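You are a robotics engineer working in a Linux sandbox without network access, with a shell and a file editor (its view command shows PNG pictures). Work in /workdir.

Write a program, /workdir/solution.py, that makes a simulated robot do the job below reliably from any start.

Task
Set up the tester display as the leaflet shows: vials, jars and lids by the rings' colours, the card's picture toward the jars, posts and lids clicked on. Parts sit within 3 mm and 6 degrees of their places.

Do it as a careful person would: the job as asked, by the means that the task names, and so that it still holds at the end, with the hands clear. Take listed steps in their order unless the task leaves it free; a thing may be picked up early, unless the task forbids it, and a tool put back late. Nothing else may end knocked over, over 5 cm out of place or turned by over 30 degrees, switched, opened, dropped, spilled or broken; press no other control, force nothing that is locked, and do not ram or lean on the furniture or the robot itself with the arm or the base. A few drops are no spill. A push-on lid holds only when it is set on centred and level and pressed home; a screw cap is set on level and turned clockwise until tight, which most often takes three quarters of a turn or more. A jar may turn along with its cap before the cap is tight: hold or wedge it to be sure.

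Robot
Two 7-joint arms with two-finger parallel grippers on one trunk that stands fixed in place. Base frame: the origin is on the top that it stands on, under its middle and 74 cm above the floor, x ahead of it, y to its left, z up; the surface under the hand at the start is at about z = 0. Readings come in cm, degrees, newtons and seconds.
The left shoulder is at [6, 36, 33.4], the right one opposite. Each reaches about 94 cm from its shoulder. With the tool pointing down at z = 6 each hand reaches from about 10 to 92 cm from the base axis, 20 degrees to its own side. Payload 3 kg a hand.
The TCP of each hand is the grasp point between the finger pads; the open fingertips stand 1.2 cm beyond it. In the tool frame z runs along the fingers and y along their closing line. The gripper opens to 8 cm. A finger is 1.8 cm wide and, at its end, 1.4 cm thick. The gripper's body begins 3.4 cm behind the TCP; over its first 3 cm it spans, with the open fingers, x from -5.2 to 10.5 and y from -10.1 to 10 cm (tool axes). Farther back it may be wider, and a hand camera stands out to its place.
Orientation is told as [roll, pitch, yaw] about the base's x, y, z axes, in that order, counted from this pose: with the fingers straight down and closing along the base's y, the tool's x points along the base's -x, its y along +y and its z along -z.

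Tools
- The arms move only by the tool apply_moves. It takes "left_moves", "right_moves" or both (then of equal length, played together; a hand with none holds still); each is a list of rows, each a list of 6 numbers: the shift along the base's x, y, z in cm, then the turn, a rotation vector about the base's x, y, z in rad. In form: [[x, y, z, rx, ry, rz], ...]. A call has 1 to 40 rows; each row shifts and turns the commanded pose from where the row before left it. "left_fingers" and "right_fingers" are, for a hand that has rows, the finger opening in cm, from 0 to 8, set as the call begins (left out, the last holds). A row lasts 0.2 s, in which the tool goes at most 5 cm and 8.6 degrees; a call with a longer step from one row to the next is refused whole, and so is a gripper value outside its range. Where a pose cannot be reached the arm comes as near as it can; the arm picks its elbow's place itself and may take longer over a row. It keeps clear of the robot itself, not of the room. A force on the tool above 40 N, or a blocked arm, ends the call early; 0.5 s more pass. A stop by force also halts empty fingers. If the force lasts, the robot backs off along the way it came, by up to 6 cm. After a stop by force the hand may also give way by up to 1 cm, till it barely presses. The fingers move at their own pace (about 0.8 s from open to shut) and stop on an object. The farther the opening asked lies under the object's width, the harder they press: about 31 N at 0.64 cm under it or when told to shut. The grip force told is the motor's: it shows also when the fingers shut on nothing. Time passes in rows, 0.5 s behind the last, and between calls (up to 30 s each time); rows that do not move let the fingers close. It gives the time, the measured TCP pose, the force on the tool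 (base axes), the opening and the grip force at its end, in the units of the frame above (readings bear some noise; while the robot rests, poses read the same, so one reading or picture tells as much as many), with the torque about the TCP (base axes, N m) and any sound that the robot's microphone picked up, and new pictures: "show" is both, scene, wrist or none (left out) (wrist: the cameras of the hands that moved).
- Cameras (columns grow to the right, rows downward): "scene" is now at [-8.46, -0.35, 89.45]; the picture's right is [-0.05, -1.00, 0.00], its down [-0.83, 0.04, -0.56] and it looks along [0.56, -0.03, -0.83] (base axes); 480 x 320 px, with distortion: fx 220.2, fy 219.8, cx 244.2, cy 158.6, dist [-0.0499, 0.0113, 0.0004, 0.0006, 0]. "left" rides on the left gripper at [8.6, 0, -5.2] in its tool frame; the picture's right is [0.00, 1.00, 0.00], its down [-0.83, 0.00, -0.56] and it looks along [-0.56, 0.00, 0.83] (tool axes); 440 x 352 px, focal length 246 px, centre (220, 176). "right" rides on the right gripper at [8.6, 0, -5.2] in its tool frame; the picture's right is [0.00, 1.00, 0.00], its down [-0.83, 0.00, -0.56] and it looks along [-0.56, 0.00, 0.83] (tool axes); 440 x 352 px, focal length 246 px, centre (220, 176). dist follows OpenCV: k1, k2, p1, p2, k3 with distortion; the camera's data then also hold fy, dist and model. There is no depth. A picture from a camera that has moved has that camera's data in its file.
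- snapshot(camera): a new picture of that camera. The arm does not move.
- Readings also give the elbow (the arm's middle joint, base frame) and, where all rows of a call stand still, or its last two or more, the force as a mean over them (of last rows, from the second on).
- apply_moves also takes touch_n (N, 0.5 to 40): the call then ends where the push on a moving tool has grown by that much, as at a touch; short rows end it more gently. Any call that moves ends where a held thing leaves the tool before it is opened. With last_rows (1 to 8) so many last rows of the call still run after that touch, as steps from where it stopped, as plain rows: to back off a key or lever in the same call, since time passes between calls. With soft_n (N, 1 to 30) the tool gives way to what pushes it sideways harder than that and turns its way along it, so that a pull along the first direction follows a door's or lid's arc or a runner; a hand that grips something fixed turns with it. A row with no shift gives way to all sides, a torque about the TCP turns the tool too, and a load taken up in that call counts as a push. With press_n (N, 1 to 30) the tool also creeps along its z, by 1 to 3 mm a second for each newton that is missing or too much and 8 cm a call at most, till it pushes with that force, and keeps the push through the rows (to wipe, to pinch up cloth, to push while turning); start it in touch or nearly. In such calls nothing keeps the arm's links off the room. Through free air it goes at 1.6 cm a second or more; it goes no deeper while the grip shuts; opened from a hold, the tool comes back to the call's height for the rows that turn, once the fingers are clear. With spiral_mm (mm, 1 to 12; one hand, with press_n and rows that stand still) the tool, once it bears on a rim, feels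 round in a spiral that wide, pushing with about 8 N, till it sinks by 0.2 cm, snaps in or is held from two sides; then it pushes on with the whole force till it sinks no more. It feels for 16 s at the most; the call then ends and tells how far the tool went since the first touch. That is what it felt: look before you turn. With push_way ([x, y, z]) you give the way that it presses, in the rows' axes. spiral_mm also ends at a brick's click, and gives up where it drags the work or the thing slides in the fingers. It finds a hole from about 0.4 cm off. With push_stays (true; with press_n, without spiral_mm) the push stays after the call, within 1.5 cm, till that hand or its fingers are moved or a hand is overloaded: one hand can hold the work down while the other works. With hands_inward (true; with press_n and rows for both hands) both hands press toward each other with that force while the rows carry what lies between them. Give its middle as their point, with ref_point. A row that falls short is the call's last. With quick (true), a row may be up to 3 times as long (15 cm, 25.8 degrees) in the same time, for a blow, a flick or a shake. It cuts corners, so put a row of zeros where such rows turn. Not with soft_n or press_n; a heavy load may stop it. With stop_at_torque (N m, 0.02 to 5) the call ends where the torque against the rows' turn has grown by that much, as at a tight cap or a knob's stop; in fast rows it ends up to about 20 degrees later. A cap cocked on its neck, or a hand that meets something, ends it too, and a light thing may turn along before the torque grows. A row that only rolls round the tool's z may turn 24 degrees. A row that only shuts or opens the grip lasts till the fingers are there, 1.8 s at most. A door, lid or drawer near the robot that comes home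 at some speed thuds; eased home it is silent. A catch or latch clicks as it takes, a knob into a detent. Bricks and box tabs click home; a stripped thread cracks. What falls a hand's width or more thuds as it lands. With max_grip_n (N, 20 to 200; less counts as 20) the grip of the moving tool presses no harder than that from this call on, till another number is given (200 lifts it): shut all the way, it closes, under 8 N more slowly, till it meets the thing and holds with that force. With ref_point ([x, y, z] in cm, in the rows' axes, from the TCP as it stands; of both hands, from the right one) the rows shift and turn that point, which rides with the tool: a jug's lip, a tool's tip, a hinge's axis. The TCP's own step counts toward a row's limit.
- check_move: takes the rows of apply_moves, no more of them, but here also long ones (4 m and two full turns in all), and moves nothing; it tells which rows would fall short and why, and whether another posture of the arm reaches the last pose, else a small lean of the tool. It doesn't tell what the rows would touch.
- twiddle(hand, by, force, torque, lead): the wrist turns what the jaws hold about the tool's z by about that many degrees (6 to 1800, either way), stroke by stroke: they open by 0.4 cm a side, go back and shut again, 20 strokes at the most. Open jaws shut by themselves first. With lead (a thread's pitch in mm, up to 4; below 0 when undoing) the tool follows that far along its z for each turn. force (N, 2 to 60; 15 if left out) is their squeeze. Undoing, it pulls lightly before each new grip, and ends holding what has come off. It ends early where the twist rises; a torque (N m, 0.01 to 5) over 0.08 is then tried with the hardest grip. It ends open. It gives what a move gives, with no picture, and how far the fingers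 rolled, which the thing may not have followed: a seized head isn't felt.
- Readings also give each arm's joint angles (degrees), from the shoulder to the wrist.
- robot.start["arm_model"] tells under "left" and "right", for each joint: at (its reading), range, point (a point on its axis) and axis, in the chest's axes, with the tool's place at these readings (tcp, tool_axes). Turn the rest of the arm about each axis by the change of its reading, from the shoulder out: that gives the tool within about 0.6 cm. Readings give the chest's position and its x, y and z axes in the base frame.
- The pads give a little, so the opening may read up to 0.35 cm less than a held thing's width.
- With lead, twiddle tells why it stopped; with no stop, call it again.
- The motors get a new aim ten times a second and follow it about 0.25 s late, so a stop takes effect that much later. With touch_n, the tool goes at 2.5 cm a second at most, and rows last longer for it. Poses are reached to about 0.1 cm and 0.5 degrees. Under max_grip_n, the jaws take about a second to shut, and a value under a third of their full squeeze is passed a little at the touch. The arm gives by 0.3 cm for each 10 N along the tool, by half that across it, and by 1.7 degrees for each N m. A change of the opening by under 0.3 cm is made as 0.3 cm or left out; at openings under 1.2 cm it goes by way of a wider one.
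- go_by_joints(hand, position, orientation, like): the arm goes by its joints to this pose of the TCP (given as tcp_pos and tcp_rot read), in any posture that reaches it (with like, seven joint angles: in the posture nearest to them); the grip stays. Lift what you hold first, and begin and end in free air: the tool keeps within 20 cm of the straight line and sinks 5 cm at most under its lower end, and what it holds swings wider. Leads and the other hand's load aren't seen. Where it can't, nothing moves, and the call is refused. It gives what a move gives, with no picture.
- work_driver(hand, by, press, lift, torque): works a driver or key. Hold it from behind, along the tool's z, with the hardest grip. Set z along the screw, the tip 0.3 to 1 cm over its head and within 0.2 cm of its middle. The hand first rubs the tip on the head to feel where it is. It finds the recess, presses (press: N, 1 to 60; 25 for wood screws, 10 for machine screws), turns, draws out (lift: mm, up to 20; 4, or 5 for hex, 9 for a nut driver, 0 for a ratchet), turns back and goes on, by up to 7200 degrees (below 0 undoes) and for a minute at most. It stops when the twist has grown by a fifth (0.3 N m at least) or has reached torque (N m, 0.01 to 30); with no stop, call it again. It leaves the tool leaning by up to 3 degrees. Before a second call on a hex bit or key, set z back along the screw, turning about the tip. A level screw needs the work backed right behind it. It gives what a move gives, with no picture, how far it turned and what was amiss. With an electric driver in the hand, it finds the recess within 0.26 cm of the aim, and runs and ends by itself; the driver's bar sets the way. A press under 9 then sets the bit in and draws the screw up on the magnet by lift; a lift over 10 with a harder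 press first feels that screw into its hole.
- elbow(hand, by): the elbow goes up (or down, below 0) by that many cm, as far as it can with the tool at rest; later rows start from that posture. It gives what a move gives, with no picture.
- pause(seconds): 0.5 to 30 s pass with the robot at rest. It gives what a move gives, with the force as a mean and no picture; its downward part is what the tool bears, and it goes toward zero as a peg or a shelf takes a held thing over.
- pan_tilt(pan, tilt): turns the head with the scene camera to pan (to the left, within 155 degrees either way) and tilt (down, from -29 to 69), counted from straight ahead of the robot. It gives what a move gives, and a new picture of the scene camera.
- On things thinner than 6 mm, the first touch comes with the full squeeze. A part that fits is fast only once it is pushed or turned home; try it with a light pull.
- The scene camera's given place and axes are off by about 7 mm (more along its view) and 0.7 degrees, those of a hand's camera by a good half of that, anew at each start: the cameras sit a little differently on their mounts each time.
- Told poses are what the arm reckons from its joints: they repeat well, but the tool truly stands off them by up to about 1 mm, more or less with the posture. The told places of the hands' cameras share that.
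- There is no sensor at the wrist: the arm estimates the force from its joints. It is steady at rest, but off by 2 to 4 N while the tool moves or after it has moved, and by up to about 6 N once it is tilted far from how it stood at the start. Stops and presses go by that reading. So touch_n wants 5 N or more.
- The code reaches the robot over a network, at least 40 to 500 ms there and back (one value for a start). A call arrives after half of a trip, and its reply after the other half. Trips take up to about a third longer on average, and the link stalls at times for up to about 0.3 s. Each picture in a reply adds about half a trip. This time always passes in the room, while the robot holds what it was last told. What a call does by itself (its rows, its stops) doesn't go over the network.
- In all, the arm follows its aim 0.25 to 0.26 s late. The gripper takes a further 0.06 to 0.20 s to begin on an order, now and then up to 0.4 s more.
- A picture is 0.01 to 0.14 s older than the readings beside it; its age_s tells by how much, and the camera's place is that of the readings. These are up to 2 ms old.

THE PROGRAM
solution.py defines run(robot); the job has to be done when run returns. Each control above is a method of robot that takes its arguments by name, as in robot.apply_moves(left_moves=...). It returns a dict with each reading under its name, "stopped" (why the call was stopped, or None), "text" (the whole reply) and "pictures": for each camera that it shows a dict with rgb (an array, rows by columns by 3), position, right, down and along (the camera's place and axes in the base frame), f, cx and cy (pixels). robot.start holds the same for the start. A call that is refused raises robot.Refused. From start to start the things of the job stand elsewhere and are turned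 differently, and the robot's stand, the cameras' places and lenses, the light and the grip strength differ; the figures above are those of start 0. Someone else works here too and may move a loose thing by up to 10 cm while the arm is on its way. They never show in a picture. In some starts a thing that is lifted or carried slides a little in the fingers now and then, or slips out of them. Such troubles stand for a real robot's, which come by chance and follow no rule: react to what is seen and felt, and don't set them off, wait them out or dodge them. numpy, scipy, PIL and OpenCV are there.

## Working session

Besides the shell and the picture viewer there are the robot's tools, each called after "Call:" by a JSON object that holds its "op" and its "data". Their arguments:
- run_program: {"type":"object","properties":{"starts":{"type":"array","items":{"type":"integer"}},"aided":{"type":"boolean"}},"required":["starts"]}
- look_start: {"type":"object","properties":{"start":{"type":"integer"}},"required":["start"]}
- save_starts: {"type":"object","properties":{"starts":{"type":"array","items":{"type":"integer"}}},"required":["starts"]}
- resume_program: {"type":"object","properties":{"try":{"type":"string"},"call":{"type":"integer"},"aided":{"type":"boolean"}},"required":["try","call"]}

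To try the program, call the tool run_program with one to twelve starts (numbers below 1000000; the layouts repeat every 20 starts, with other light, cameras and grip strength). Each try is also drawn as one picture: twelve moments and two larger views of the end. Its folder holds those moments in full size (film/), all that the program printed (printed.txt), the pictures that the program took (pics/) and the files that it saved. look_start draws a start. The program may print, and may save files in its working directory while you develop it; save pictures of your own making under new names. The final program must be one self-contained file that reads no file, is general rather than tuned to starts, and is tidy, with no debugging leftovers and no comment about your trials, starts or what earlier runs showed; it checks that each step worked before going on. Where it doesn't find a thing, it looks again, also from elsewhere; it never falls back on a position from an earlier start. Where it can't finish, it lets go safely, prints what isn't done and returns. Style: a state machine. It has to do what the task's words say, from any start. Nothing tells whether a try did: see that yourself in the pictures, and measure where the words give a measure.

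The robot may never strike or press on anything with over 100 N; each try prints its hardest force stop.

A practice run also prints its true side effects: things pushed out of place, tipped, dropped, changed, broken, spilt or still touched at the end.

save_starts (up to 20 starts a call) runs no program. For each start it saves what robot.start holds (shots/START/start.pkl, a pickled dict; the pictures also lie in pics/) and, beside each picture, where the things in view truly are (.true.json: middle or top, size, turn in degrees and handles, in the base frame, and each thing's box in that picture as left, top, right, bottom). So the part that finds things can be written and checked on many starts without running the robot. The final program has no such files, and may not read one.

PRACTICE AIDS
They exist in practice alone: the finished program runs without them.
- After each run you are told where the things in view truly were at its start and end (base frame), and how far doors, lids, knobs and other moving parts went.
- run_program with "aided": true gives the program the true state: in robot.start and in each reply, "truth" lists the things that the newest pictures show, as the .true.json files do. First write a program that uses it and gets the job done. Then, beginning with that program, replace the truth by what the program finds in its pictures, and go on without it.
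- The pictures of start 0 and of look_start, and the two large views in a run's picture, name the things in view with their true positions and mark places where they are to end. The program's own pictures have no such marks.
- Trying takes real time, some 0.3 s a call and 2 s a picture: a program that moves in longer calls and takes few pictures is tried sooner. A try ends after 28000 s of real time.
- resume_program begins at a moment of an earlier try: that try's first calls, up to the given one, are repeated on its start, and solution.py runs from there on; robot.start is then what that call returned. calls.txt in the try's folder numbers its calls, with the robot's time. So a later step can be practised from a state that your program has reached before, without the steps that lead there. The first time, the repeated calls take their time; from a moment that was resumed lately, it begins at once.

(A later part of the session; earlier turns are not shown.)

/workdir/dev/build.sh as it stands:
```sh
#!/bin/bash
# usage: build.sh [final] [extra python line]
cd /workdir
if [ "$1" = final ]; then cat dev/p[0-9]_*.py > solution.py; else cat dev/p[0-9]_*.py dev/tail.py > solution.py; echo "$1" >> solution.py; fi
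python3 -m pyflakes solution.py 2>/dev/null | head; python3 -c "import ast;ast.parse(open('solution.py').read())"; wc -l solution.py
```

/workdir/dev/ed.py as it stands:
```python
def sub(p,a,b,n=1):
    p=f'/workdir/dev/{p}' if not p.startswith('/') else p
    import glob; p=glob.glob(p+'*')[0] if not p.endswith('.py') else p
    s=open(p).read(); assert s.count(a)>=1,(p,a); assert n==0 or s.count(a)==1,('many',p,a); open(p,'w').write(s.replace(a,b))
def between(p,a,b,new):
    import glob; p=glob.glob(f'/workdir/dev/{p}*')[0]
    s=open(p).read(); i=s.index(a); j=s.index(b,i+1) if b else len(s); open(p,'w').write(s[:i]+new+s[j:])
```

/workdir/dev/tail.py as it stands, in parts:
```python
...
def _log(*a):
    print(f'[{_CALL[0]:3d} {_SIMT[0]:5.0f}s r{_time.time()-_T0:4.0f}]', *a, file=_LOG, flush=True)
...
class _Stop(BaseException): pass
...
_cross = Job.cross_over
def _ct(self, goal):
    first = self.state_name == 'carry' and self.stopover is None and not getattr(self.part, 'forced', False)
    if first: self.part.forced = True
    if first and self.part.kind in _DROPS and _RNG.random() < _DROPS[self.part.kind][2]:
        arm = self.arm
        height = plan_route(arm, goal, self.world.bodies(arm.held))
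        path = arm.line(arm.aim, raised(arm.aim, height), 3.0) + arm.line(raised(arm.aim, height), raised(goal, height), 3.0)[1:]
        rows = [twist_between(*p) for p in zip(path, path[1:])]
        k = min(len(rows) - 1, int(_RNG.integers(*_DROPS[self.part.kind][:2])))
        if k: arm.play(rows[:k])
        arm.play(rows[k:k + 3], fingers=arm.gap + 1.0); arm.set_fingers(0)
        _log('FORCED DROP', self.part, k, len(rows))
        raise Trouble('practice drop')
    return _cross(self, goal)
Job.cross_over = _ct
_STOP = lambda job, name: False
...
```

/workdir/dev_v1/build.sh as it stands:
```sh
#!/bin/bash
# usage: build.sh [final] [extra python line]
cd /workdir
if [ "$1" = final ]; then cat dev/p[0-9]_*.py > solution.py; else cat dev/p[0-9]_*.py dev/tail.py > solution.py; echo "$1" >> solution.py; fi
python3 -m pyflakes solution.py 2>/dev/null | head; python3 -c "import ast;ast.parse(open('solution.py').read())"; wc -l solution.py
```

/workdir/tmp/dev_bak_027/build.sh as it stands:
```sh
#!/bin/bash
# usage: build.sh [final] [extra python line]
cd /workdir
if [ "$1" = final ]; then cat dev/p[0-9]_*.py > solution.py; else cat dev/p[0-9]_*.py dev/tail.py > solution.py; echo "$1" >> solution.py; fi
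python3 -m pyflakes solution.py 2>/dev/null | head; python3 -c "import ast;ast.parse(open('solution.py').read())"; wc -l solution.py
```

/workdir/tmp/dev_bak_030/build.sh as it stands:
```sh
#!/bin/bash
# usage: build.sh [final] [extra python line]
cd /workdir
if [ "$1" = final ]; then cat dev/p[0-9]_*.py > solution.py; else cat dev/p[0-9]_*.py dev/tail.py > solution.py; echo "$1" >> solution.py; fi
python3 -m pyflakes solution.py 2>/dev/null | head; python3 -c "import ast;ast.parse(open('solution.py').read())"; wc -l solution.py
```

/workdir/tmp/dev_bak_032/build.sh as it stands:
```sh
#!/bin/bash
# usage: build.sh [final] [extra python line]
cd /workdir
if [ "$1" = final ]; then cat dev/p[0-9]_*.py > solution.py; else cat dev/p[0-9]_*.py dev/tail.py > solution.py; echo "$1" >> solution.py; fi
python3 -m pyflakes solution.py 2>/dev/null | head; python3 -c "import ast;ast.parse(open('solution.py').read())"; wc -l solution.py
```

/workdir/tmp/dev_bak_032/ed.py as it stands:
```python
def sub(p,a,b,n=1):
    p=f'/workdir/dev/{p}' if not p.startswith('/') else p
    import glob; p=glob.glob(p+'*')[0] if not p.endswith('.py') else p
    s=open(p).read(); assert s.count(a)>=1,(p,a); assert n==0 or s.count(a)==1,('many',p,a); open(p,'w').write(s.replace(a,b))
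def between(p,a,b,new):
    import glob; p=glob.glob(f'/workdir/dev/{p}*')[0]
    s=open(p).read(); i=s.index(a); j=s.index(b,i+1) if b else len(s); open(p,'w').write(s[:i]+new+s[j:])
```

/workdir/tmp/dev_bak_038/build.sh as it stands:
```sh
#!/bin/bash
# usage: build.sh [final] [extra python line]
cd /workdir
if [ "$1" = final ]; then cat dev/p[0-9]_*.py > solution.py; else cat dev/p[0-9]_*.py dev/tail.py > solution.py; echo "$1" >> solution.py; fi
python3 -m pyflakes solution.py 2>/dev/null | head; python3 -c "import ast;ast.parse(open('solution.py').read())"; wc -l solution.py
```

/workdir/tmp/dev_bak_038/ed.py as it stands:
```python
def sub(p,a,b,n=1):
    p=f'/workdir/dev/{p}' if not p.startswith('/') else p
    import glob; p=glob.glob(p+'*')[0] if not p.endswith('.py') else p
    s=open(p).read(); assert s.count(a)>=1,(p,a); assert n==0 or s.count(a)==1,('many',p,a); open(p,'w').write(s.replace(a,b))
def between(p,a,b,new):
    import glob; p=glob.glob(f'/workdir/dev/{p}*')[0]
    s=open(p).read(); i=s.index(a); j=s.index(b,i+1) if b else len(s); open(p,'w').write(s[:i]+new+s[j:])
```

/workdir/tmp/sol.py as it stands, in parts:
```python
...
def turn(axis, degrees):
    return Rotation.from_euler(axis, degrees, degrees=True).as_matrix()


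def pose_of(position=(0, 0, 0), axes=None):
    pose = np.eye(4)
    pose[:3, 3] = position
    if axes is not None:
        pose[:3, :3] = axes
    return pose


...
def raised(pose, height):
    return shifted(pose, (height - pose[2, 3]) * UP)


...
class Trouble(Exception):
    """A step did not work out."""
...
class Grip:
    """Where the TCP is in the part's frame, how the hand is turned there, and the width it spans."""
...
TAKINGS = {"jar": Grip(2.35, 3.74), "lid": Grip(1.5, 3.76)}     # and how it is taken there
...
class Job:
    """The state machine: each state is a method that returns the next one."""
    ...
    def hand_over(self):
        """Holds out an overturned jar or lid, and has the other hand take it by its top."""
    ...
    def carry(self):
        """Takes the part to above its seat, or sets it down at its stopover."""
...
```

```bash
cd /workdir/dev; ls ../runs/038_start54 | grep state_0[34]; grep -n "^\[\(38[0-9]\|37[6-9]\)" ../runs/038_start54/log.txt | grep -v "match" | cut -c1-200; sed -n '383,386p' ../runs/038_start54/calls.txt | cut -c1-200; sed -n '532,535p' ../runs/038_start53/calls.txt | cut -c1-200; ./build.sh "_STOP = lambda job, name: job.setbacks > 24 or (name == 'choose_part' and job.part.placed); _RESUME = '/workdir/runs/038_start53/state_0533.pkl'"
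```

```text
state_0302.pkl
state_0325.pkl
state_0345.pkl
state_0365.pkl
state_0377.pkl
state_0380.pkl
state_0383.pkl
state_0404.pkl
state_0418.pkl
state_0426.pkl
state_0447.pkl
state_0463.pkl
state_0471.pkl
state_0493.pkl
747:[376   883s r1660]     apply r 3 {'right_fingers': 3.09} [40.45, -38.07, 17.17] [0.1, -10.2, 178.8] F [-1.0, 0.7, -0.5] g 3.1 J [-2, -13, -2, 158, -1, 45, -181] ez 65.98  
748:[377   884s r1661]     apply r 1 {'right_fingers': 0.0} [40.46, -38.07, 17.16] [0.1, -10.2, 178.8] F [-0.9, 0.6, -0.4] g 0.0 J [-2, -13, -2, 158, -1, 45, -181] ez 65.98  
749:[377   884s r1661] FORCED DROP teal vial 1 17
750:[377   884s r1661] !! TROUBLE carry teal vial practice drop
751:[377   884s r1661] == recover teal vial h9.26 off [ -9.66 -32.61]
752:[378   885s r1662]     apply r 1  [40.46, -38.07, 17.16] [0.1, -10.2, 178.8] F [-1.0, 0.6, -0.4] g 0.0 J [-2, -13, -2, 158, -1, 45, -181] ez 65.98  
753:[379   886s r1662]     apply r 1 {'right_fingers': 0.6} [40.46, -38.07, 17.16] [0.1, -10.2, 178.8] F [-1.0, 0.6, -0.3] g 0.6 J [-2, -13, -2, 158, -1, 45, -181] ez 66.0  
754:[380   889s r1664]     apply r 9  [40.43, -38.05, 34.01] [0.1, -10.1, 178.8] F [-0.7, 0.9, -1.1] g 0.6 J [-2, -30, -1, 146, -1, 75, -182] ez 64.91  
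755:[380   889s r1664] == choose_part teal vial 
756:[380   889s r1665] == find_parts teal vial 
757:[381   894s r1668]     go_by r 0  [39.53, -38.59, 34.01] [-0.2, 18.0, 30.0] F [-1.0, 1.8, -0.9] g 0.6 J [0, -28, 0, 144, -9, 80, -27] ez 65.22  
758:[382   895s r1670]     apply r 2 {'right_fingers': 8.0} [39.51, -38.57, 29.78] [-0.3, 17.9, 30.0] F [-0.3, 3.1, 0.1] g 7.96 J [0, -26, 0, 148, -9, 74, -26] ez 65.39  
759:[383   895s r1670]     pic 84 right
760:[383   895s r1673]   find 84 teal vial q0.94 v1.00 (41.57,-38.23,1.47) y175.4 t91.7
761:[383   895s r1673] == choose_part teal vial 
762:[383   895s r1686]   plan teal vial (41.57,-38.23,1.47) y-52.6 t91.7 ('right', (4.0, 2.2, 0, 0, 48, 0.55, 1.2), -3, 179, np.float64(2.14)) 13.9s
763:[383   895s r1686] == approach teal vial 
764:[383   895s r1697]   plan teal vial (41.57,-38.23,1.47) y-52.6 t91.7 ('right', (4.0, 2.2, 0, 0, 48, 0.55, 1.2), -3, 179, np.float64(2.14)) 10.8s
765:[384   903s r1703]     apply r 2  [39.55, -38.6, 34.07] [-0.3, 17.9, 30.0] F [-1.5, 2.0, 0.3] g 7.96 J [1, -28, 0, 144, -9, 80, -27] ez 65.09  
766:[385   904s r1705]     go_by r 0  [45.58, -38.47, 34.02] [-0.1, 43.7, -3.4] F [-0.5, 1.6, -0.6] g 7.96 J [-4, 2, 0, 114, 0, 108, 0] ez 64.7  
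767:[386   906s r1707]     apply r 6 {'right_fingers': 8.0} [45.6, -38.49, 12.6] [0.0, 43.8, -3.3] F [-0.3, 2.2, -0.2] g 7.96 J [-4, 20, 0, 124, 0, 79, 0] ez 60.18  
768:[387   906s r1708]     pic 85 right
770:[387   906s r1711]   plan teal vial (41.57,-38.25,1.46) y-54.5 t91.6 ('right', (4.0, 2.2, 0, 0, 48, 0.55, 1.2), -3, 179, np.float64(2.13)) 2.6s
771:[388   910s r1714]     apply r 6 {'right_fingers': 3.5} [45.6, -38.48, 4.76] [0.0, 43.6, -3.3] F [-0.6, 2.0, -0.7] g 3.54 J [-4, 30, 0, 123, 0, 70, 0] ez 56.51  
772:[389   910s r1715]     pic 86 right
774:[389   910s r1715] == grasp teal vial 
383 895.2 s snapshot
384 902.6 s apply_moves
385 904.4 s go_by_joints
386 906.3 s apply_moves
532 1232.4 s apply_moves
533 1235.7 s apply_moves
534 1238.0 s go_by_joints
535 1239.7 s apply_moves
2257 solution.py
```

Call:
{"op": "resume_program", "data": {"try": "038_start53", "call": 533}}

```text
start 53: the program ran to its end; ended at 1574 s after 49 calls; force stops 0; side effects: none; picture: runs/039_start53/film.png
truly, at the start (base frame, cm): display plinth middle [57.3, 1.3, 1.3], turned 11.0 degrees; display riser middle [47.5, -28.0, 2.6], turned 108.0 degrees; header card middle [36.2, -32.5, 4.8], turned 90.0 degrees; pink serum vial middle [67.9, -29.2, 3.2], turned 75.0 degrees; pink cream jar middle [59.0, 20.5, 2.2], turned 90.0 degrees; teal serum vial middle [56.2, -48.5, 1.1], turned 2.0 degrees; teal cream jar middle [66.8, 16.7, 1.6], turned 86.0 degrees; orange serum vial middle [56.0, -22.1, 3.8], turned -75.0 degrees; orange cream jar middle [52.0, 20.5, 2.2], turned 90.0 degrees; purple serum vial middle [61.2, -35.8, 3.8], turned 7.0 degrees; purple cream jar middle [52.0, 27.7, 2.2], turned 90.0 degrees; card post middle [41.0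, 35.5, 4.6], turned 90.0 degrees; card post middle [52.0, 35.5, 4.6], turned 90.0 degrees; pink jar lid middle [38.0, 27.7, 1.3], turned 90.0 degrees; teal jar lid middle [38.0, 20.5, 1.3], turned 90.0 degrees; orange jar lid middle [45.0, 27.7, 1.3], turned 90.0 degrees
truly, at the end (base frame, cm): display plinth middle [57.3, 1.3, 1.3], turned 11.0 degrees; display riser middle [55.4, -12.5, 2.0], turned 15.0 degrees; header card middle [53.1, 8.1, 8.9], turned 9.0 degrees; pink serum vial middle [64.6, -32.0, 1.3], turned -76.0 degrees; pink cream jar middle [49.8, -5.8, 3.0], turned 48.0 degrees; teal serum vial middle [50.0, 4.0, 2.5], turned 62.0 degrees; teal cream jar middle [52.5, -9.0, 3.2], turned -50.0 degrees; orange serum vial middle [57.5, 0.5, 2.5], turned 7.0 degrees; orange cream jar middle [54.1, 23.2, 2.5], turned 143.0 degrees; purple serum vial middle [65.5, 4.3, 4.6], turned 42.0 degrees; purple cream jar middle [67.0, -2.4, 3.0], turned 31.0 degrees; card post middle [62.8, 9.7, 5.4], turned 11.0 degrees; card post middle [46.2, 2.0, 2.7], turned 15.0 degrees; pink jar lid middle [38.0, 27.7, 1.3], turned 90.0 degrees; teal jar lid middle [38.0, 20.5, 1.3], turned 90.0 degrees; orange jar lid middle [45.0, 27.7, 1.3], turned 90.0 degrees
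find_stopover (teal jar): no grip is free and in reach
find_stopover (teal jar): no grip is free and in reach
find_stopover (teal jar): no grip is free and in reach
find_stopover (teal jar): no grip is free and in reach
find_stopover (teal jar): no grip is free and in reach
find_stopover (teal jar): no grip is free and in reach
find_stopover (teal jar): no grip is free and in reach
find_stopover (teal jar): no grip is free and in reach
Not done: teal jar, pink lid, teal lid, orange lid, purple lid
calls 582 pics 9 sim 1574s real 1606s
```

```bash
cd /workdir/dev; python3 - <<'E'
from ed import *
sub('/workdir/dev/tail.py','''    return _cross(self, goal)
Job.cross_over = _ct''','''    if first and _HIGH and self.part.kind == 'vial': goal = raised(goal, 22)
    if first and _FLIP and self.part.kind == 'jar':
        arm, part = self.arm, self.part
        arm.hold = arm.hold @ pose_of((0, 0, 3.08), turn('x', 180)); part.pose = arm.pose @ arm.hold
        self.stopover = self.origin[1]; self.locate_held = lambda v: None
        saved = TAKINGS['jar']; TAKINGS['jar'] = Grip(2.68, 3.74)
        try: nxt = self.hand_over()
        finally: TAKINGS['jar'] = saved; del self.locate_held
        _log('FLIP', nxt.__name__)
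        if nxt.__name__ != 'carry': raise _Stop()
        self.carry(); part.dropped, part.score = True, 0.0
        raise Trouble('practice flip')
    return _cross(self, goal)
_HIGH = _FLIP = False
Job.cross_over = _ct''')
E
for s in 75 77 79 80 81 82 83; do echo $s $(grep -c TROUBLE ../runs/032_start$s/log.txt) $(grep -B0 "== choose_part card" ../runs/032_start$s/log.txt | tail -1); done
```

```text
75 0 [168 335s r 468] == choose_part card
77 0 [159 278s r 384] == choose_part card
79 0 [167 296s r 391] == choose_part card
80 0 [163 310s r 422] == choose_part card
81 0 [181 363s r 498] == choose_part card
82 0 [173 322s r 426] == choose_part card
83 0 [171 364s r 508] == choose_part card
```

```bash
cd /workdir/dev; ./build.sh "_STOP = lambda job, name: job.setbacks > 14 or (name == 'approach' and job.part.kind == 'lid'); _HIGH = _FLIP = True
GRIPS['vial'] = [Grip(4.0, 2.2, lean=48, aside=0.55), Grip(4.0, 2.2, lean=43, aside=0.55)] + [Grip(g.z, g.width, g.x, g.heading, g.lean, g.aside, g.cost + 3) for g in GRIPS['vial']]
_RESUME = {310: '/workdir/runs/032_start80/state_0163.pkl', 296: '/workdir/runs/032_start79/state_0167.pkl', 363: '/workdir/runs/032_start81/state_0181.pkl'}"; tail -3 ../solution.py
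```

```text
2272 solution.py
_STOP = lambda job, name: job.setbacks > 14 or (name == 'approach' and job.part.kind == 'lid'); _HIGH = _FLIP = True
GRIPS['vial'] = [Grip(4.0, 2.2, lean=48, aside=0.55), Grip(4.0, 2.2, lean=43, aside=0.55)] + [Grip(g.z, g.width, g.x, g.heading, g.lean, g.aside, g.cost + 3) for g in GRIPS['vial']]
_RESUME = {310: '/workdir/runs/032_start80/state_0163.pkl', 296: '/workdir/runs/032_start79/state_0167.pkl', 363: '/workdir/runs/032_start81/state_0181.pkl'}
```

Call:
{"op": "resume_program", "data": {"try": "032_start80", "call": 163}}

```text
start 80: the program ran to its end; ended at 845 s after 246 calls; force stops 0; side effects: tester jar teal is still touched; picture: runs/040_start80/film.png
truly, at the start (base frame, cm): display plinth middle [55.2, -2.2, 1.3], turned -70.0 degrees; display riser middle [48.0, -27.7, 2.6], turned 134.0 degrees; header card middle [36.2, -32.5, 4.8], turned 90.0 degrees; pink serum vial middle [67.5, -27.8, 3.2], turned 174.0 degrees; pink cream jar middle [68.4, 22.5, 1.6], turned -172.0 degrees; teal serum vial middle [58.1, -44.6, 3.8], turned -179.0 degrees; teal cream jar middle [61.7, 28.4, 2.2], turned -111.0 degrees; orange serum vial middle [67.3, -22.3, 1.1], turned 96.0 degrees; orange cream jar middle [52.0, 20.5, 2.2], turned 90.0 degrees; purple serum vial middle [66.9, -34.3, 3.2], turned -44.0 degrees; purple cream jar middle [52.0, 27.7, 2.2], turned 90.0 degrees; card post middle [41.0, 35.5, 4.6], turned 90.0 degrees; card post middle [52.0, 35.5, 4.6], turned 90.0 degrees; pink jar lid middle [38.0, 27.7, 1.3], turned 90.0 degrees; teal jar lid middle [38.0, 20.5, 1.3], turned 90.0 degrees; orange jar lid middle [45.0, 27.7, 1.3], turned 90.0 degrees
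truly, at the end (base frame, cm): display plinth middle [55.1, -2.2, 1.3], turned -70.0 degrees; display riser middle [56.5, -1.8, 3.4], turned 109.0 degrees; header card middle [61.8, 0.3, 11.8], turned -70.0 degrees; pink serum vial middle [53.6, 6.4, 7.4], turned -156.0 degrees; pink cream jar middle [68.4, 22.5, 1.6], turned -172.0 degrees; teal serum vial middle [55.4, 0.9, 7.4], turned -135.0 degrees; teal cream jar middle [61.7, 28.4, 5.1], turned -111.0 degrees; orange serum vial middle [57.4, -4.5, 7.4], turned 101.0 degrees; orange cream jar middle [50.9, -6.9, 3.0], turned -93.0 degrees; purple serum vial middle [59.3, -10.0, 7.4], turned -44.0 degrees; purple cream jar middle [51.5, 27.0, 2.2], turned 57.0 degrees; card post middle [64.2, -6.4, 5.4], turned 110.0 degrees; card post middle [59.4, 6.8, 5.4], turned 110.0 degrees; pink jar lid middle [38.0, 27.7, 1.3], turned 90.0 degrees; teal jar lid middle [38.0, 20.5, 1.3], turned 90.0 degrees; orange jar lid middle [45.0, 27.7, 1.3], turned 90.0 degrees
teal vial: set
purple vial: set
pink vial: set
orange vial: set
carry (purple jar): the right hand does not reach its goal
put_back (purple jar): the right hand does not reach its goal
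put_back (purple jar): the right hand does not reach its goal
put_back (purple jar): the right hand does not reach its goal
put_back (purple jar): the right hand does not reach its goal
put_back (purple jar): the right hand does not reach its goal
carry (orange jar): practice flip
orange jar: set
stopped early
calls 407 pics 50 sim 845s real 952s
```

```bash
cd /workdir/runs/040_start80; grep -n "== \|TROUBLE\|FLIP" log.txt | cut -c1-160 | sed -n '1,140p'
```

```text
1:[163     0s r 271] == choose_part card 
6:[163     0s r 275] == approach teal vial 
18:[170   327s r 287] == grasp teal vial 
22:[173   333s r 292] == carry teal vial 
25:[175   339s r 299] == align teal vial 
40:[180   346s r 309] == insert teal vial 
44:[183   351s r 315] == release teal vial h-0.09 off [0.07 0.02]
47:[185   354s r 318] == verify teal vial h-0.10 off [0.07 0.02]
52:[186   354s r 318] == choose_part teal vial 
56:[186   354s r 322] == approach purple vial 
68:[193   368s r 334] == grasp purple vial 
72:[196   374s r 338] == carry purple vial 
75:[198   378s r 343] == align purple vial 
90:[203   385s r 353] == insert purple vial 
94:[206   390s r 361] == release purple vial h-0.08 off [ 0.04 -0.01]
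97:[208   393s r 364] == verify purple vial h-0.09 off [ 0.   -0.04]
102:[209   393s r 364] == choose_part purple vial 
105:[209   393s r 368] == approach pink vial 
116:[215   406s r 378] == grasp pink vial 
120:[218   411s r 384] == carry pink vial 
123:[220   416s r 391] == align pink vial 
138:[225   424s r 403] == insert pink vial 
142:[228   429s r 410] == release pink vial h0.02 off [0.09 0.02]
145:[230   431s r 413] == verify pink vial h0.01 off [0.09 0.01]
150:[231   431s r 414] == choose_part pink vial 
152:[231   431s r 417] == approach orange vial 
154:[231   431s r 421] == find_stopover orange vial 
492:[235   444s r 493] == approach orange vial 
503:[241   481s r 518] == grasp orange vial 
507:[244   486s r 522] == carry orange vial 
514:[250   497s r 535] == choose_part orange vial 
516:[250   497s r 538] == approach orange vial 
528:[257   517s r 559] == grasp orange vial 
532:[260   522s r 564] == carry orange vial 
535:[262   527s r 572] == align orange vial 
550:[267   536s r 586] == insert orange vial 
554:[270   541s r 593] == release orange vial h-0.01 off [-0.05 -0.03]
557:[272   544s r 596] == verify orange vial h-0.02 off [-0.05 -0.03]
562:[273   544s r 596] == choose_part orange vial 
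567:[273   544s r 602] == approach purple jar 
578:[279   561s r 618] == grasp purple jar 
582:[282   566s r 623] == carry purple jar 
583:[282   566s r 623] == hand_over purple jar 
596:[294   598s r 660] FLIP carry
597:[294   598s r 660] == carry purple jar 
602:[296   602s r 664] !! TROUBLE carry purple jar the right hand does not reach its goal
603:[296   602s r 664] !! TROUBLE carry purple jar the right hand does not reach its goal
604:[296   602s r 664] == recover purple jar h29.74 off [-1.53 39.25]
606:[297   603s r 665] == draw_back purple jar 
609:[298   603s r 667] == put_back purple jar 
614:[300   606s r 670] !! TROUBLE put_back purple jar the right hand does not reach its goal
615:[300   606s r 670] == recover purple jar h29.77 off [-1.51 39.31]
617:[301   606s r 671] == draw_back purple jar 
620:[302   606s r 673] == put_back purple jar 
625:[304   610s r 676] !! TROUBLE put_back purple jar the right hand does not reach its goal
626:[304   610s r 676] == recover purple jar h29.66 off [-1.59 39.3 ]
628:[305   610s r 677] == draw_back purple jar 
631:[306   610s r 678] == put_back purple jar 
636:[308   613s r 682] !! TROUBLE put_back purple jar the right hand does not reach its goal
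637:[308   613s r 682] == recover purple jar h29.59 off [-1.6  39.35]
639:[309   614s r 682] == draw_back purple jar 
642:[310   614s r 684] == put_back purple jar 
647:[312   617s r 687] !! TROUBLE put_back purple jar the right hand does not reach its goal
648:[312   617s r 687] == recover purple jar h29.59 off [-1.56 39.33]
650:[313   618s r 688] == draw_back purple jar 
653:[314   618s r 690] == put_back purple jar 
658:[316   621s r 693] !! TROUBLE put_back purple jar the right hand does not reach its goal
659:[316   621s r 693] == recover purple jar h29.59 off [-1.57 39.32]
661:[317   622s r 694] == draw_back purple jar 
668:[323   652s r 727] == choose_part purple jar 
672:[323   652s r 731] == approach orange jar 
690:[332   671s r 751] == grasp orange jar 
694:[335   677s r 756] == carry orange jar 
695:[335   677s r 756] == hand_over orange jar 
708:[347   708s r 793] FLIP carry
709:[347   708s r 793] == carry orange jar 
715:[352   728s r 818] !! TROUBLE carry orange jar practice flip
716:[352   728s r 818] == recover orange jar 
719:[354   732s r 821] == choose_part orange jar 
720:[354   732s r 821] == find_parts orange jar 
738:[364   748s r 839] == choose_part orange jar 
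742:[364   748s r 843] == approach orange jar 
759:[371   767s r 861] == grasp orange jar 
763:[374   774s r 868] == carry orange jar 
764:[374   774s r 868] == hand_over orange jar 
777:[385   802s r 900] == carry orange jar 
778:[385   802s r 900] == align orange jar 
791:[391   816s r 919] == insert orange jar 
795:[394   821s r 924] == release orange jar h0.00 off [ 0.1  -0.01]
798:[396   824s r 927] == verify orange jar h0.00 off [ 0.08 -0.01]
802:[397   824s r 928] == choose_part orange jar 
805:[397   824s r 931] == approach teal jar 
817:[404   840s r 946] == grasp teal jar 
821:[407   845s r 951] == carry teal jar 
822:[407   845s r 952] == hand_over teal jar 
823:[407   845s r 952] FLIP put_back
```

```bash
cd /workdir/runs/040_start80; sed -n '22,40p;583,616p;661,690p;719,802p' log.txt | cut -c1-230
```

```text
[173   333s r 292] == carry teal vial 
[174   335s r 295]     apply r 5  [58.19, -44.74, 21.99] [0.0, -10.0, -18.3] F [2.3, 0.0, 0.4] g 2.11 J [-10, 2, 0, 137, -3, 31, 12] ez 64.7  
[175   339s r 299]     apply r 16  [55.31, 1.0, 22.03] [0.0, -10.1, 26.7] F [2.2, 2.6, 0.4] g 2.11 J [16, 16, 21, 119, -12, 36, 19] ez 61.6  
[175   339s r 299] == align teal vial 
[176   339s r 300]     pic 3 right
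[176   339s r 300]   held teal vial q0.79 v0.77 meas [-0.03 -0.1  -0.1  -0.66 -0.98  0.12] sd [0.11 0.07 0.09 0.67 0.74 0.88] used [-0.   -0.05 -0.07 -0.2  -0.22  0.03]
[176   339s r 300]   match 3 plinth q0.99 v0.23 (55.18,-2.32,-0.05) y-70.1 t0.0 d [ 0.1  -0.21 -0.02]
[176   339s r 300]   match 3 riser q0.81 v1.00 (56.51,-1.81,1.39) y-70.3 t0.3 d [0.02 0.03 0.04]
[177   344s r 306]     apply r 21 {'touch_n': 15} [55.53, 0.99, 11.53] [-0.4, -9.8, 26.7] F [-0.1, 1.5, 1.8] g 2.11 J [21, 28, 16, 119, -21, 26, 25] ez 57.6  
[178   344s r 306]     pic 4 right
[178   344s r 306]   held teal vial q0.80 v0.74 meas [-0.12 -0.02  0.14 -0.61  2.03  0.1 ] sd [0.11 0.07 0.1  0.69 0.87 0.88] used [-0.04 -0.01  0.03 -0.11  0.28  0.02]
[178   344s r 306]   match 4 plinth q0.96 v0.32 (55.19,-2.33,0.01) y-70.1 t0.1 d [ 0.01 -0.02  0.06]
[178   344s r 307]   match 4 riser q0.74 v0.88 (56.52,-1.80,1.47) y-70.2 t0.1 d [-0.    0.02  0.02]
[179   346s r 308]     apply r 3 {'touch_n': 15} [55.53, 0.97, 10.04] [-0.5, -9.8, 26.8] F [0.2, 2.5, 2.9] g 2.11 J [22, 30, 14, 119, -22, 24, 26] ez 56.9  
[180   346s r 309]     pic 5 right
[180   346s r 309]   held teal vial q0.86 v0.73 meas [ 0.04  0.02 -0.04 -0.73  0.35  0.13] sd [0.11 0.07 0.09 0.67 0.74 0.88] used [ 0.01 -0.   -0.01 -0.1   0.05  0.02]
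[180   346s r 309]   match 5 plinth q0.95 v0.31 (55.16,-2.35,0.03) y-70.1 t0.1 d [-0.03 -0.02  0.01]
[180   346s r 309]   match 5 riser q0.71 v0.80 (56.50,-1.82,1.47) y-70.2 t0.0 d [ 0.01  0.   -0.01]
[180   346s r 309] == insert teal vial 
[282   566s r 623] == hand_over purple jar 
[283   568s r 626]     apply l 7  [51.93, 27.64, 34.08] [0.2, -8.0, 43.4] F [1.8, -0.5, -0.2] g 3.7 J [13, -16, 0, 136, -8, 56, 60] ez 66.0  
[284   572s r 631]     go_by l 0  [48.19, 11.5, 38.02] [-41.7, -18.6, -44.8] F [3.5, -1.4, -2.3] g 3.7 J [23, -8, -8, 126, 44, 77, -53] ez 65.9  
[285   576s r 636]     apply l 18  [53.98, -0.7, 38.0] [98.3, -44.2, 168.7] F [6.0, -5.5, -3.9] g 3.7 J [28, 9, -10, 125, 104, 86, -181] ez 63.19  
[286   576s r 636]     pic 30 left
[287   580s r 640]     go_by r 0  [54.03, -14.77, 38.04] [89.9, -45.1, 0.3] F [2.6, 2.0, 4.0] g 4.8 J [-4, 0, 4, 134, 90, 90, -89] ez 65.01  
[288   581s r 641]     apply r 2 {'right_fingers': 6.34} [54.0, -6.68, 38.02] [89.9, -45.1, 0.4] F [2.7, -0.9, 2.8] g 6.29 J [2, 2, 10, 132, 98, 82, -89] ez 64.69  
[289   584s r 644]     apply r 9 {'touch_n': 9} [53.99, -2.8, 38.03] [89.9, -45.1, 0.3] F [2.4, -0.5, 3.1] g 6.29 J [4, 3, 12, 130, 101, 78, -90] ez 64.5  
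[290   585s r 646]     apply r 1 {'right_fingers': 0.0} [53.95, -2.79, 38.05] [89.9, -45.1, 0.3] F [1.5, -0.9, 4.2] g 3.72 J [4, 3, 12, 130, 101, 78, -90] ez 64.5  
[291   587s r 647]     apply l 1 {'left_fingers': 8.0} [54.01, -0.68, 38.0] [98.1, -44.3, 168.8] F [5.1, -5.6, -2.5] g 8.01 J [28, 9, -10, 125, 104, 86, -181] ez 63.19  
[292   589s r 650]     apply l 7  [55.07, 11.25, 36.79] [98.1, -44.3, 168.8] F [4.7, -5.2, -4.0] g 8.01 J [19, 9, -16, 128, 94, 97, -182] ez 63.4  
[293   594s r 655]     go_by l 0  [42.03, 61.3, 41.99] [-0.2, 0.1, 34.9] F [2.0, 0.4, -0.2] g 8.01 J [-34, -22, -1, 128, 0, 74, 0] ez 65.79  
[294   598s r 660]     go_by r 0  [50.64, 25.75, 34.02] [0.3, -0.1, 13.4] F [1.2, 1.0, 1.3] g 3.72 J [54, 46, -1, 49, 1, 85, 40] ez 49.6  
[294   598s r 660] FLIP carry
[294   598s r 660] == carry purple jar 
[295   600s r 662]     apply r 1  [51.46, 26.89, 33.87] [0.2, 0.0, 13.4] F [1.5, 2.5, 1.6] g 3.72 J [54, 59, 0, 25, 0, 96, 41] ez 42.5  
[295   600s r 662]       TEXT : [54.2, 59.1, -0.3, 25.2, 0.4, 95.5, 40.7] | right_elbow: [24.39, -10.59, 42.5] | right hand out of reach, approached as far as the arm can: row 1 (row 1: the arm is stretched; short by 1.0 cm and 0.
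[296   602s r 664]     apply r 1  [51.46, 26.89, 33.91] [0.3, 0.0, 13.4] F [1.4, 2.4, 1.6] g 3.72 J [54, 59, 0, 25, 0, 96, 41] ez 42.62  
[296   602s r 664]       TEXT : [54.2, 59.1, -0.3, 25.2, 0.4, 95.5, 40.7] | right_elbow: [24.41, -10.6, 42.62] | right hand out of reach, approached as far as the arm can: row 1 (row 1: the arm is stretched; short by 0.9 cm and 0.
[296   602s r 664] !! TROUBLE carry purple jar the right hand does not reach its goal
[296   602s r 664] !! TROUBLE carry purple jar the right hand does not reach its goal
[296   602s r 664] == recover purple jar h29.74 off [-1.53 39.25]
[297   603s r 665]     apply r 1  [51.46, 26.89, 33.91] [0.3, -0.1, 13.4] F [1.4, 2.4, 1.5] g 3.72 J [54, 59, 0, 25, 0, 96, 41] ez 42.62  
[297   603s r 665] == draw_back purple jar 
[298   603s r 666]     pic 31 right
[298   603s r 667]   match 31 plinth q0.85 v0.22 (55.20,-2.31,-0.00) y-70.1 t0.0 d [ 0.02 -0.02  0.01]
[298   603s r 667] == put_back purple jar 
[299   605s r 669]     apply r 1  [51.46, 26.89, 33.91] [0.3, 0.0, 13.4] F [1.4, 2.4, 1.8] g 3.72 J [54, 59, 0, 25, 0, 96, 41] ez 42.62  
[299   605s r 669]       TEXT : [54.2, 59.1, -0.3, 25.2, 0.4, 95.5, 40.7] | right_elbow: [24.41, -10.6, 42.62] | right hand out of reach, approached as far as the arm can: row 1 (row 1: the arm is stretched; short by 1.0 cm and 0.
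[300   606s r 670]     apply r 1  [51.48, 26.93, 33.94] [0.4, -0.2, 13.4] F [1.5, 1.4, 1.0] g 3.72 J [54, 60, 0, 23, 0, 96, 41] ez 41.8  
[300   606s r 670]       TEXT s: [54.2, 60.4, -0.4, 22.8, 0.5, 96.4, 40.7] | right_elbow: [24.51, -10.4, 41.8] | right hand out of reach, approached as far as the arm can: row 1 (row 1: the arm is stretched; short by 1.0 cm and 0.
[300   606s r 670] !! TROUBLE put_back purple jar the right hand does not reach its goal
[300   606s r 670] == recover purple jar h29.77 off [-1.51 39.31]
[301   606s r 671]     apply r 1  [51.46, 26.91, 33.84] [0.3, -0.1, 13.4] F [1.1, 2.2, 2.3] g 3.72 J [54, 60, 0, 23, 0, 96, 41] ez 41.8  
[317   622s r 694] == draw_back purple jar 
[318   630s r 703]     apply r 40 {'touch_n': 7.0} [51.48, 26.96, 23.72] [0.3, -0.1, 13.4] F [2.6, 1.5, 2.3] g 3.72 J [54, 50, 0, 56, 0, 73, 41] ez 47.19  
[319   639s r 713]     apply r 40 {'touch_n': 7.0} [51.51, 26.93, 13.71] [0.3, -0.1, 13.4] F [1.6, 1.1, 2.5] g 3.72 J [54, 56, 0, 61, 0, 63, 41] ez 44.4  
[320   648s r 723]     apply r 40 {'touch_n': 7.0} [51.47, 26.98, 3.74] [0.3, -0.1, 13.4] F [1.5, 1.6, 2.4] g 3.72 J [54, 66, 0, 58, 0, 56, 41] ez 38.81  
[321   649s r 725]     apply r 16 {'touch_n': 7.0} [51.44, 26.96, 3.28] [0.3, -0.1, 13.4] F [2.0, 1.3, 1.3] g 3.72 J [54, 66, 1, 57, 0, 56, 41] ez 38.52 STOP stopped in row 5 (right hand): the force on the tool changed by as much 
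[322   650s r 726]     apply r 1 {'right_fingers': 4.84} [51.45, 26.95, 3.27] [0.3, -0.1, 13.4] F [2.7, 1.4, 0.6] g 4.82 J [54, 66, 1, 57, 0, 56, 41] ez 38.4  
[323   652s r 727]     apply r 4  [51.48, 26.94, 10.58] [0.3, -0.1, 13.4] F [1.3, 0.9, 1.2] g 4.82 J [54, 58, 1, 61, 0, 60, 41] ez 42.91  
[323   652s r 727] == choose_part purple jar 
[323   652s r 729]   plan pink jar (68.35,22.49,0.09) y-7.4 t1.2 ('left', (2.35, 3.74, 0.0, 0.0, 8, 0.0, 0.0), 38, 8, np.float64(2.3)) 1.3s
[323   652s r 730]   plan teal jar (61.69,28.39,0.70) y-5.5 t0.9 ('left', (2.35, 3.74, 0.0, 0.0, 8, 0.0, 0.0), 54, 24, np.float64(2.26)) 1.4s
[323   652s r 731]   plan orange jar (51.93,20.47,0.65) y-2.3 t0.7 ('left', (2.35, 3.74, 0.0, 0.0, 8, 0.0, 0.0), 43, 13, np.float64(2.22)) 1.4s
[323   652s r 731] == approach orange jar 
[323   652s r 733]   plan orange jar (51.93,20.47,0.65) y-2.3 t0.7 ('left', (2.35, 3.74, 0.0, 0.0, 8, 0.0, 0.0), 43, 13, np.float64(2.22)) 1.4s
[324   658s r 738]     apply r 3  [51.45, 26.92, 18.94] [0.3, -0.1, 13.4] F [2.2, 1.8, 1.1] g 4.82 J [54, 52, 1, 60, -1, 68, 41] ez 46.31  
[325   660s r 739]     apply r 4  [50.16, 25.13, 34.03] [0.3, -0.1, 13.4] F [2.0, 1.0, 1.6] g 4.82 J [53, 42, 1, 55, -1, 83, 41] ez 51.18  
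[326   663s r 741]     go_by r 0  [41.95, -61.25, 42.03] [-0.1, 0.0, -34.8] F [3.3, 1.5, 1.5] g 4.82 J [-34, -22, -1, 128, 0, 73, 0] ez 65.8  
[327   666s r 743]     go_by l 0  [51.92, 20.4, 34.05] [-0.2, -8.1, 42.8] F [0.1, 1.2, 1.0] g 8.01 J [19, -13, 2, 133, -8, 57, 68] ez 65.99  
[328   667s r 745]     apply l 6 {'left_fingers': 8.0} [51.96, 20.5, 13.76] [-0.2, -8.0, 42.8] F [2.1, 0.1, 0.6] g 8.01 J [18, 8, 1, 143, -17, 26, 76] ez 63.49  
[329   667s r 746]     pic 36 left
[329   667s r 746]   match 36 purple jar q0.47 v1.00 (51.50,27.14,1.49) y13.4 t19.1 d [0.06 0.18 1.  ]
[329   667s r 746]   match 36 orange jar q0.90 v1.00 (51.99,20.53,0.55) y-2.8 t0.6 d [ 0.06  0.06 -0.09]
[329   667s r 747]   plan orange jar (51.94,20.48,0.65) y-2.3 t0.6 ('left', (2.35, 3.74, 0.0, 0.0, 0.0, 0.0, 0.4), 58, 28, np.float64(2.34)) 0.7s
[330   670s r 748]     apply l 3  [51.9, 20.43, 13.73] [0.2, -0.1, 57.5] F [1.7, 0.3, 1.0] g 8.01 J [15, 9, 3, 140, -1, 31, 77] ez 63.3  
[331   671s r 749]     apply l 6 {'left_fingers': 5.04} [51.96, 20.44, 6.02] [0.2, -0.1, 57.5] F [0.9, 1.0, 1.2] g 4.99 J [16, 21, 2, 139, -3, 20, 78] ez 59.99  
[332   671s r 750]     pic 37 left
[332   671s r 750]   match 37 purple jar q0.45 v0.45 (51.57,27.60,0.99) y13.6 t16.6 d [ 0.07  0.46 -0.5 ]
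[332   671s r 751]   find 37 purple jar q0.00 v0.00 
[332   671s r 751]   match 37 orange jar q0.79 v1.00 (52.01,20.62,0.57) y-1.8 t0.7 d [ 0.07  0.14 -0.07]
[332   671s r 751]   find 37 orange jar q0.80 v1.00 (52.01,20.62,0.57) y0.1 t0.7
[332   671s r 751] == grasp orange jar 
[354   732s r 821] == choose_part orange jar 
[354   732s r 821] == find_parts orange jar 
[355   736s r 824]     go_by r 0  [42.01, -61.22, 41.99] [0.0, -0.1, -35.0] F [2.3, 0.5, 0.3] g 6.97 J [-34, -22, -1, 128, 0, 73, 0] ez 65.81  
[356   738s r 826]     go_by l 0  [50.88, 20.4, 34.01] [0.0, 18.1, 0.2] F [2.6, -0.6, -0.6] g 7.94 J [11, -2, 6, 118, 6, 82, 16] ez 65.29  
[357   739s r 827]     apply l 2 {'left_fingers': 8.0} [50.9, 20.48, 29.72] [0.1, 18.2, 0.2] F [0.6, -1.0, 0.5] g 7.94 J [11, 0, 6, 122, 5, 76, 15] ez 64.99  
[358   739s r 827]     pic 39 left
[358   739s r 827]   match 39 purple jar q0.29 v1.00 (52.11,27.71,0.74) y7.1 t19.2 d [ 0.61  0.57 -0.75]
[358   739s r 828]   find 39 purple jar q0.72 v1.00 (50.40,26.60,1.88) y27.5 t89.5
[358   739s r 829]   find 39 orange jar q0.00 v0.00 
[358   739s r 829]   find 39 purple jar q0.75 v1.00 (50.21,27.37,2.06) y179.8 t92.9
[359   742s r 831]     apply l 2  [50.88, 20.5, 34.05] [0.1, 18.0, 0.2] F [1.1, -0.3, -0.7] g 7.94 J [11, -2, 6, 118, 5, 82, 15] ez 65.29  
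[360   744s r 833]     go_by l 0  [42.0, 61.23, 42.08] [0.0, 0.0, 34.8] F [1.7, -0.2, -1.2] g 7.94 J [-34, -22, -1, 128, 0, 73, 0] ez 65.81  
[361   744s r 834]     pic 40 scene
[362   747s r 836]     go_by l 0  [66.66, 0.76, 34.02] [-0.1, 18.0, 59.8] F [0.9, -0.6, -0.4] g 7.94 J [25, 29, 1, 78, 18, 76, 81] ez 57.1  
[363   748s r 837]     apply l 1 {'left_fingers': 8.0} [66.66, 0.75, 31.32] [-0.2, 18.1, 59.8] F [2.7, -0.8, 0.3] g 7.94 J [25, 30, 1, 80, 18, 72, 80] ez 56.79  
[364   748s r 837]     pic 41 left
[364   748s r 838]   find 41 orange jar q0.90 v1.00 (52.27,19.67,2.05) y158.0 t88.6
[364   748s r 838]   find 41 purple jar q0.74 v1.00 (49.93,26.92,2.27) y-161.9 t95.6
[364   748s r 839]   find 41 purple jar q0.74 v1.00 (49.93,26.92,2.27) y-161.9 t95.6
[364   748s r 839] == choose_part orange jar 
[364   748s r 840]   plan pink jar (68.36,22.50,0.10) y-6.8 t1.2 ('left', (2.35, 3.74, 0.0, 0.0, 8, 0.0, 0.0), 38, 8, np.float64(2.3)) 1.6s
[364   748s r 842]   plan teal jar (61.71,28.40,0.71) y-4.8 t1.1 ('left', (2.35, 3.74, 0.0, 0.0, 8, 0.0, 0.0), 40, 10, np.float64(2.26)) 1.6s
[364   748s r 843]   plan orange jar (52.27,19.67,2.05) y22.7 t88.6 ('left', (2.6, 3.74, 0, 0, -60, 0.6, 1.0), -68, -122, np.float64(3.31)) 1.1s
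[364   748s r 843] == approach orange jar 
[364   748s r 844]   plan orange jar (52.27,19.67,2.05) y22.7 t88.6 ('left', (2.6, 3.74, 0, 0, -60, 0.6, 1.0), -68, -122, np.float64(3.31)) 1.1s
[365   755s r 849]     apply l 1  [66.68, 0.76, 33.96] [-0.1, 18.0, 59.8] F [2.9, -1.8, 0.3] g 7.94 J [25, 29, 1, 78, 18, 76, 80] ez 57.08  
[366   760s r 852]     go_by l 0  [49.86, 25.6, 34.02] [-0.2, -28.7, -68.2] F [3.2, -3.6, -0.5] g 7.94 J [8, -23, -2, 146, 34, 48, -83] ez 65.68  
[367   762s r 853]     apply l 5 {'left_fingers': 8.0} [49.85, 25.64, 13.99] [-0.2, -28.7, -68.1] F [2.0, -2.2, 0.4] g 7.94 J [16, 3, -4, 149, 68, 26, -118] ez 64.49  
[368   762s r 854]     pic 42 left
[368   762s r 854]   match 42 purple jar q0.17 v1.00 (50.11,26.84,2.46) y48.1 t87.3 d [-0.29  0.23  0.58]
[368   762s r 855]   find 42 purple jar q0.00 v0.00 
[368   762s r 855]   match 42 orange jar q0.32 v1.00 (52.54,19.31,2.04) y26.2 t86.7 d [ 0.27 -0.36 -0.02]
[368   762s r 856]   find 42 orange jar q0.81 v1.00 (51.84,20.51,3.57) y-178.6 t177.7
[368   762s r 856]   plan orange jar (51.84,20.51,3.57) y-14.9 t177.7 ('left', (0.4, 3.74, 0.0, 0.0, 188, 0.0, 0.0), -90, -90, np.float64(0.67)) 0.1s
[369   766s r 858]     apply l 6  [51.87, 20.49, 13.97] [0.0, -7.7, -90.1] F [2.1, -0.3, 0.6] g 7.94 J [24, 8, -6, 142, 17, 29, -87] ez 63.5  
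[370   767s r 859]     apply l 6 {'left_fingers': 5.04} [51.88, 20.49, 5.85] [0.1, -7.8, -90.1] F [1.3, -0.7, -0.4] g 5.06 J [21, 21, -1, 140, 25, 18, -94] ez 59.99  
[371   767s r 860]     pic 43 left
[371   767s r 860]   match 43 purple jar q0.17 v0.84 (50.38,26.40,1.97) y-140.9 t92.2 d [-0.02 -0.2   0.1 ]
[371   767s r 861]   find 43 purple jar q0.00 v0.00 
[371   767s r 861]   match 43 orange jar q0.83 v1.00 (51.87,20.57,3.63) y-15.2 t178.3 d [0.04 0.05 0.06]
[371   767s r 861] == grasp orange jar 
[372   771s r 864]     apply l 6 {'touch_n': 9} [51.86, 20.49, 3.16] [0.0, -7.8, -90.1] F [1.7, -0.8, 2.4] g 5.06 J [19, 25, 1, 139, 27, 15, -96] ez 58.4  
[373   772s r 866]     apply l 1 {'left_fingers': 0.0} [51.87, 20.5, 3.17] [0.0, -7.8, -90.1] F [1.8, -1.0, 2.2] g 3.72 J [19, 25, 1, 139, 27, 15, -96] ez 58.4  
[374   774s r 868]     apply l 4  [51.83, 20.55, 6.17] [0.0, -7.7, -90.1] F [2.0, 0.7, -1.1] g 3.72 J [20, 20, -1, 140, 24, 19, -93] ez 60.21  
[374   774s r 868] == carry orange jar 
[374   774s r 868] == hand_over orange jar 
[375   776s r 871]     apply l 7  [51.81, 20.51, 34.02] [0.0, -7.7, -90.1] F [1.8, -0.3, -0.8] g 3.72 J [21, -12, -4, 132, 8, 58, -77] ez 66.01  
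[376   780s r 875]     go_by l 0  [54.01, -0.45, 38.03] [97.8, -44.3, 168.8] F [4.3, -5.1, -3.7] g 3.72 J [22, 9, -3, 125, 103, 85, -181] ez 63.3  
[377   780s r 876]     pic 44 left
[377   780s r 877]   held orange jar q0.68 v0.79 meas [-0.04 -0.04 -0.05  0.12 -1.52 -0.02] sd [0.12 0.07 0.1  0.83 0.94 0.95] used [-0.02 -0.02 -0.05  0.02 -1.12 -0.  ]
[378   784s r 881]     go_by r 0  [53.81, -14.24, 38.26] [89.0, -45.4, -0.3] F [2.4, 0.0, 2.0] g 6.97 J [-2, -1, 4, 135, 91, 88, -89] ez 65.2  
[379   785s r 883]     apply r 2 {'right_fingers': 6.34} [53.95, -6.26, 38.1] [89.0, -45.4, -0.2] F [0.7, 0.4, 2.3] g 6.38 J [3, 1, 9, 132, 99, 80, -90] ez 64.91  
[380   788s r 885]     apply r 9 {'touch_n': 9} [54.03, -2.3, 38.04] [89.0, -45.4, -0.2] F [1.7, -0.5, 4.7] g 6.38 J [6, 3, 12, 130, 102, 76, -90] ez 64.6  
[381   789s r 887]     apply r 1 {'right_fingers': 0.0} [54.02, -2.3, 38.06] [89.0, -45.4, -0.2] F [1.4, 0.2, 4.7] g 3.72 J [6, 3, 12, 130, 102, 76, -90] ez 64.6  
[382   791s r 889]     apply l 1 {'left_fingers': 8.0} [53.98, -0.44, 37.98] [97.7, -44.3, 169.2] F [5.0, -5.3, -3.1] g 8.01 J [22, 9, -3, 126, 104, 85, -181] ez 63.28  
[383   793s r 891]     apply l 7  [55.1, 11.43, 36.81] [97.7, -44.3, 169.2] F [4.4, -6.5, -2.7] g 8.01 J [13, 8, -10, 128, 93, 96, -182] ez 63.39  
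[384   798s r 896]     go_by l 0  [42.07, 61.23, 42.01] [-0.2, 0.1, 34.8] F [2.7, -0.4, -0.2] g 8.01 J [-36, -22, 0, 128, 0, 73, 0] ez 65.8  
[385   802s r 900]     go_by r 0  [51.13, -6.89, 34.0] [-0.1, -0.2, 21.5] F [2.1, 2.1, 2.1] g 3.72 J [29, -2, 4, 120, 0, 62, 11] ez 65.3  
[385   802s r 900] == carry orange jar 
[385   802s r 900] == align orange jar 
[386   802s r 901]     pic 45 right
[386   802s r 901]   held orange jar q0.91 v0.89 meas [-0.1  -0.05 -0.06 -1.17  0.81  0.  ] sd [0.12 0.07 0.09 0.75 0.74 0.93] used [-0.05 -0.03 -0.07 -0.19  0.72  0.  ]
[386   802s r 901]   match 45 plinth q0.97 v0.77 (55.15,-2.30,-0.02) y-70.0 t0.1 d [-0.09 -0.   -0.03]
[387   811s r 911]     apply r 40 {'touch_n': 15} [51.08, -6.87, 14.36] [-0.2, -0.6, 21.5] F [0.8, 3.3, 2.9] g 3.72 J [33, 15, 0, 130, -1, 34, 12] ez 61.9  
[388   814s r 916]     apply r 15 {'touch_n': 15} [51.12, -6.85, 7.02] [-0.4, -1.0, 21.5] F [2.9, 1.9, 2.8] g 3.72 J [33, 25, 0, 130, -2, 24, 13] ez 58.71  
[389   814s r 916]     pic 46 right
[389   814s r 916]   held orange jar q0.90 v0.88 meas [-0.1  -0.05  0.03 -0.79 -0.05  0.01] sd [0.12 0.07 0.09 0.75 0.75 0.93] used [-0.03 -0.02  0.   -0.11 -0.01  0.  ]
[389   814s r 916]   match 46 plinth q0.97 v0.59 (55.16,-2.32,0.05) y-70.0 t0.3 d [ 0.01 -0.02  0.07]
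[390   816s r 918]     apply r 4 {'touch_n': 15} [51.1, -6.91, 5.52] [-0.4, -1.0, 21.5] F [0.3, 1.6, 1.1] g 3.72 J [33, 27, 0, 130, -2, 23, 13] ez 57.9  
[391   816s r 918]     pic 47 right
[391   816s r 918]   held orange jar q0.87 v0.88 meas [-0.08 -0.05  0.01 -0.86  0.04  0.01] sd [0.12 0.07 0.09 0.76 0.75 0.94] used [-0.02 -0.01  0.   -0.1   0.02  0.  ]
[391   816s r 919]   match 47 plinth q0.93 v0.54 (55.17,-2.32,0.05) y-70.0 t0.3 d [0.01 0.   0.  ]
[391   816s r 919] == insert orange jar 
[392   818s r 921]     apply r 1  [51.12, -6.92, 5.06] [-0.4, -1.0, 21.5] F [2.5, 2.2, 1.5] g 3.72 J [33, 27, 0, 130, -2, 22, 13] ez 57.7  
[393   819s r 922]     apply r 1  [50.99, -6.94, 4.92] [-0.4, -1.0, 21.5] F [2.6, 2.0, 2.1] g 3.72 J [33, 27, 0, 130, -2, 22, 13] ez 57.58  
[394   821s r 924]     apply r 6 {'touch_n': 7.0} [50.99, -6.89, 3.74] [-0.5, -0.9, 21.5] F [0.3, 1.1, 6.7] g 3.72 J [33, 29, 0, 129, -2, 21, 13] ez 56.91  
[394   821s r 924] == release orange jar h0.00 off [ 0.1  -0.01]
[395   822s r 926]     apply r 1 {'right_fingers': 6.34} [50.97, -6.9, 3.74] [-0.4, -1.0, 21.5] F [1.2, 1.8, 1.8] g 6.31 J [33, 29, 0, 129, -2, 21, 13] ez 57.01  
[396   824s r 927]     apply r 5  [50.92, -6.91, 11.68] [-0.4, -1.0, 21.5] F [0.9, 3.5, 0.0] g 6.31 J [33, 18, 0, 131, -2, 30, 13] ez 60.9  
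[396   824s r 927] == verify orange jar h0.00 off [ 0.08 -0.01]
[397   824s r 928]     pic 48 right
[397   824s r 928]   match 48 plinth q0.99 v0.69 (55.18,-2.33,0.04) y-70.1 t0.0 d [ 0.01 -0.01 -0.01]
[397   824s r 928]   match 48 orange jar q0.94 v0.83 (51.08,-6.97,1.34) y21.4 t0.6 d [ 0.08 -0.04 -0.1 ]
[397   824s r 928] == choose_part orange jar 
```

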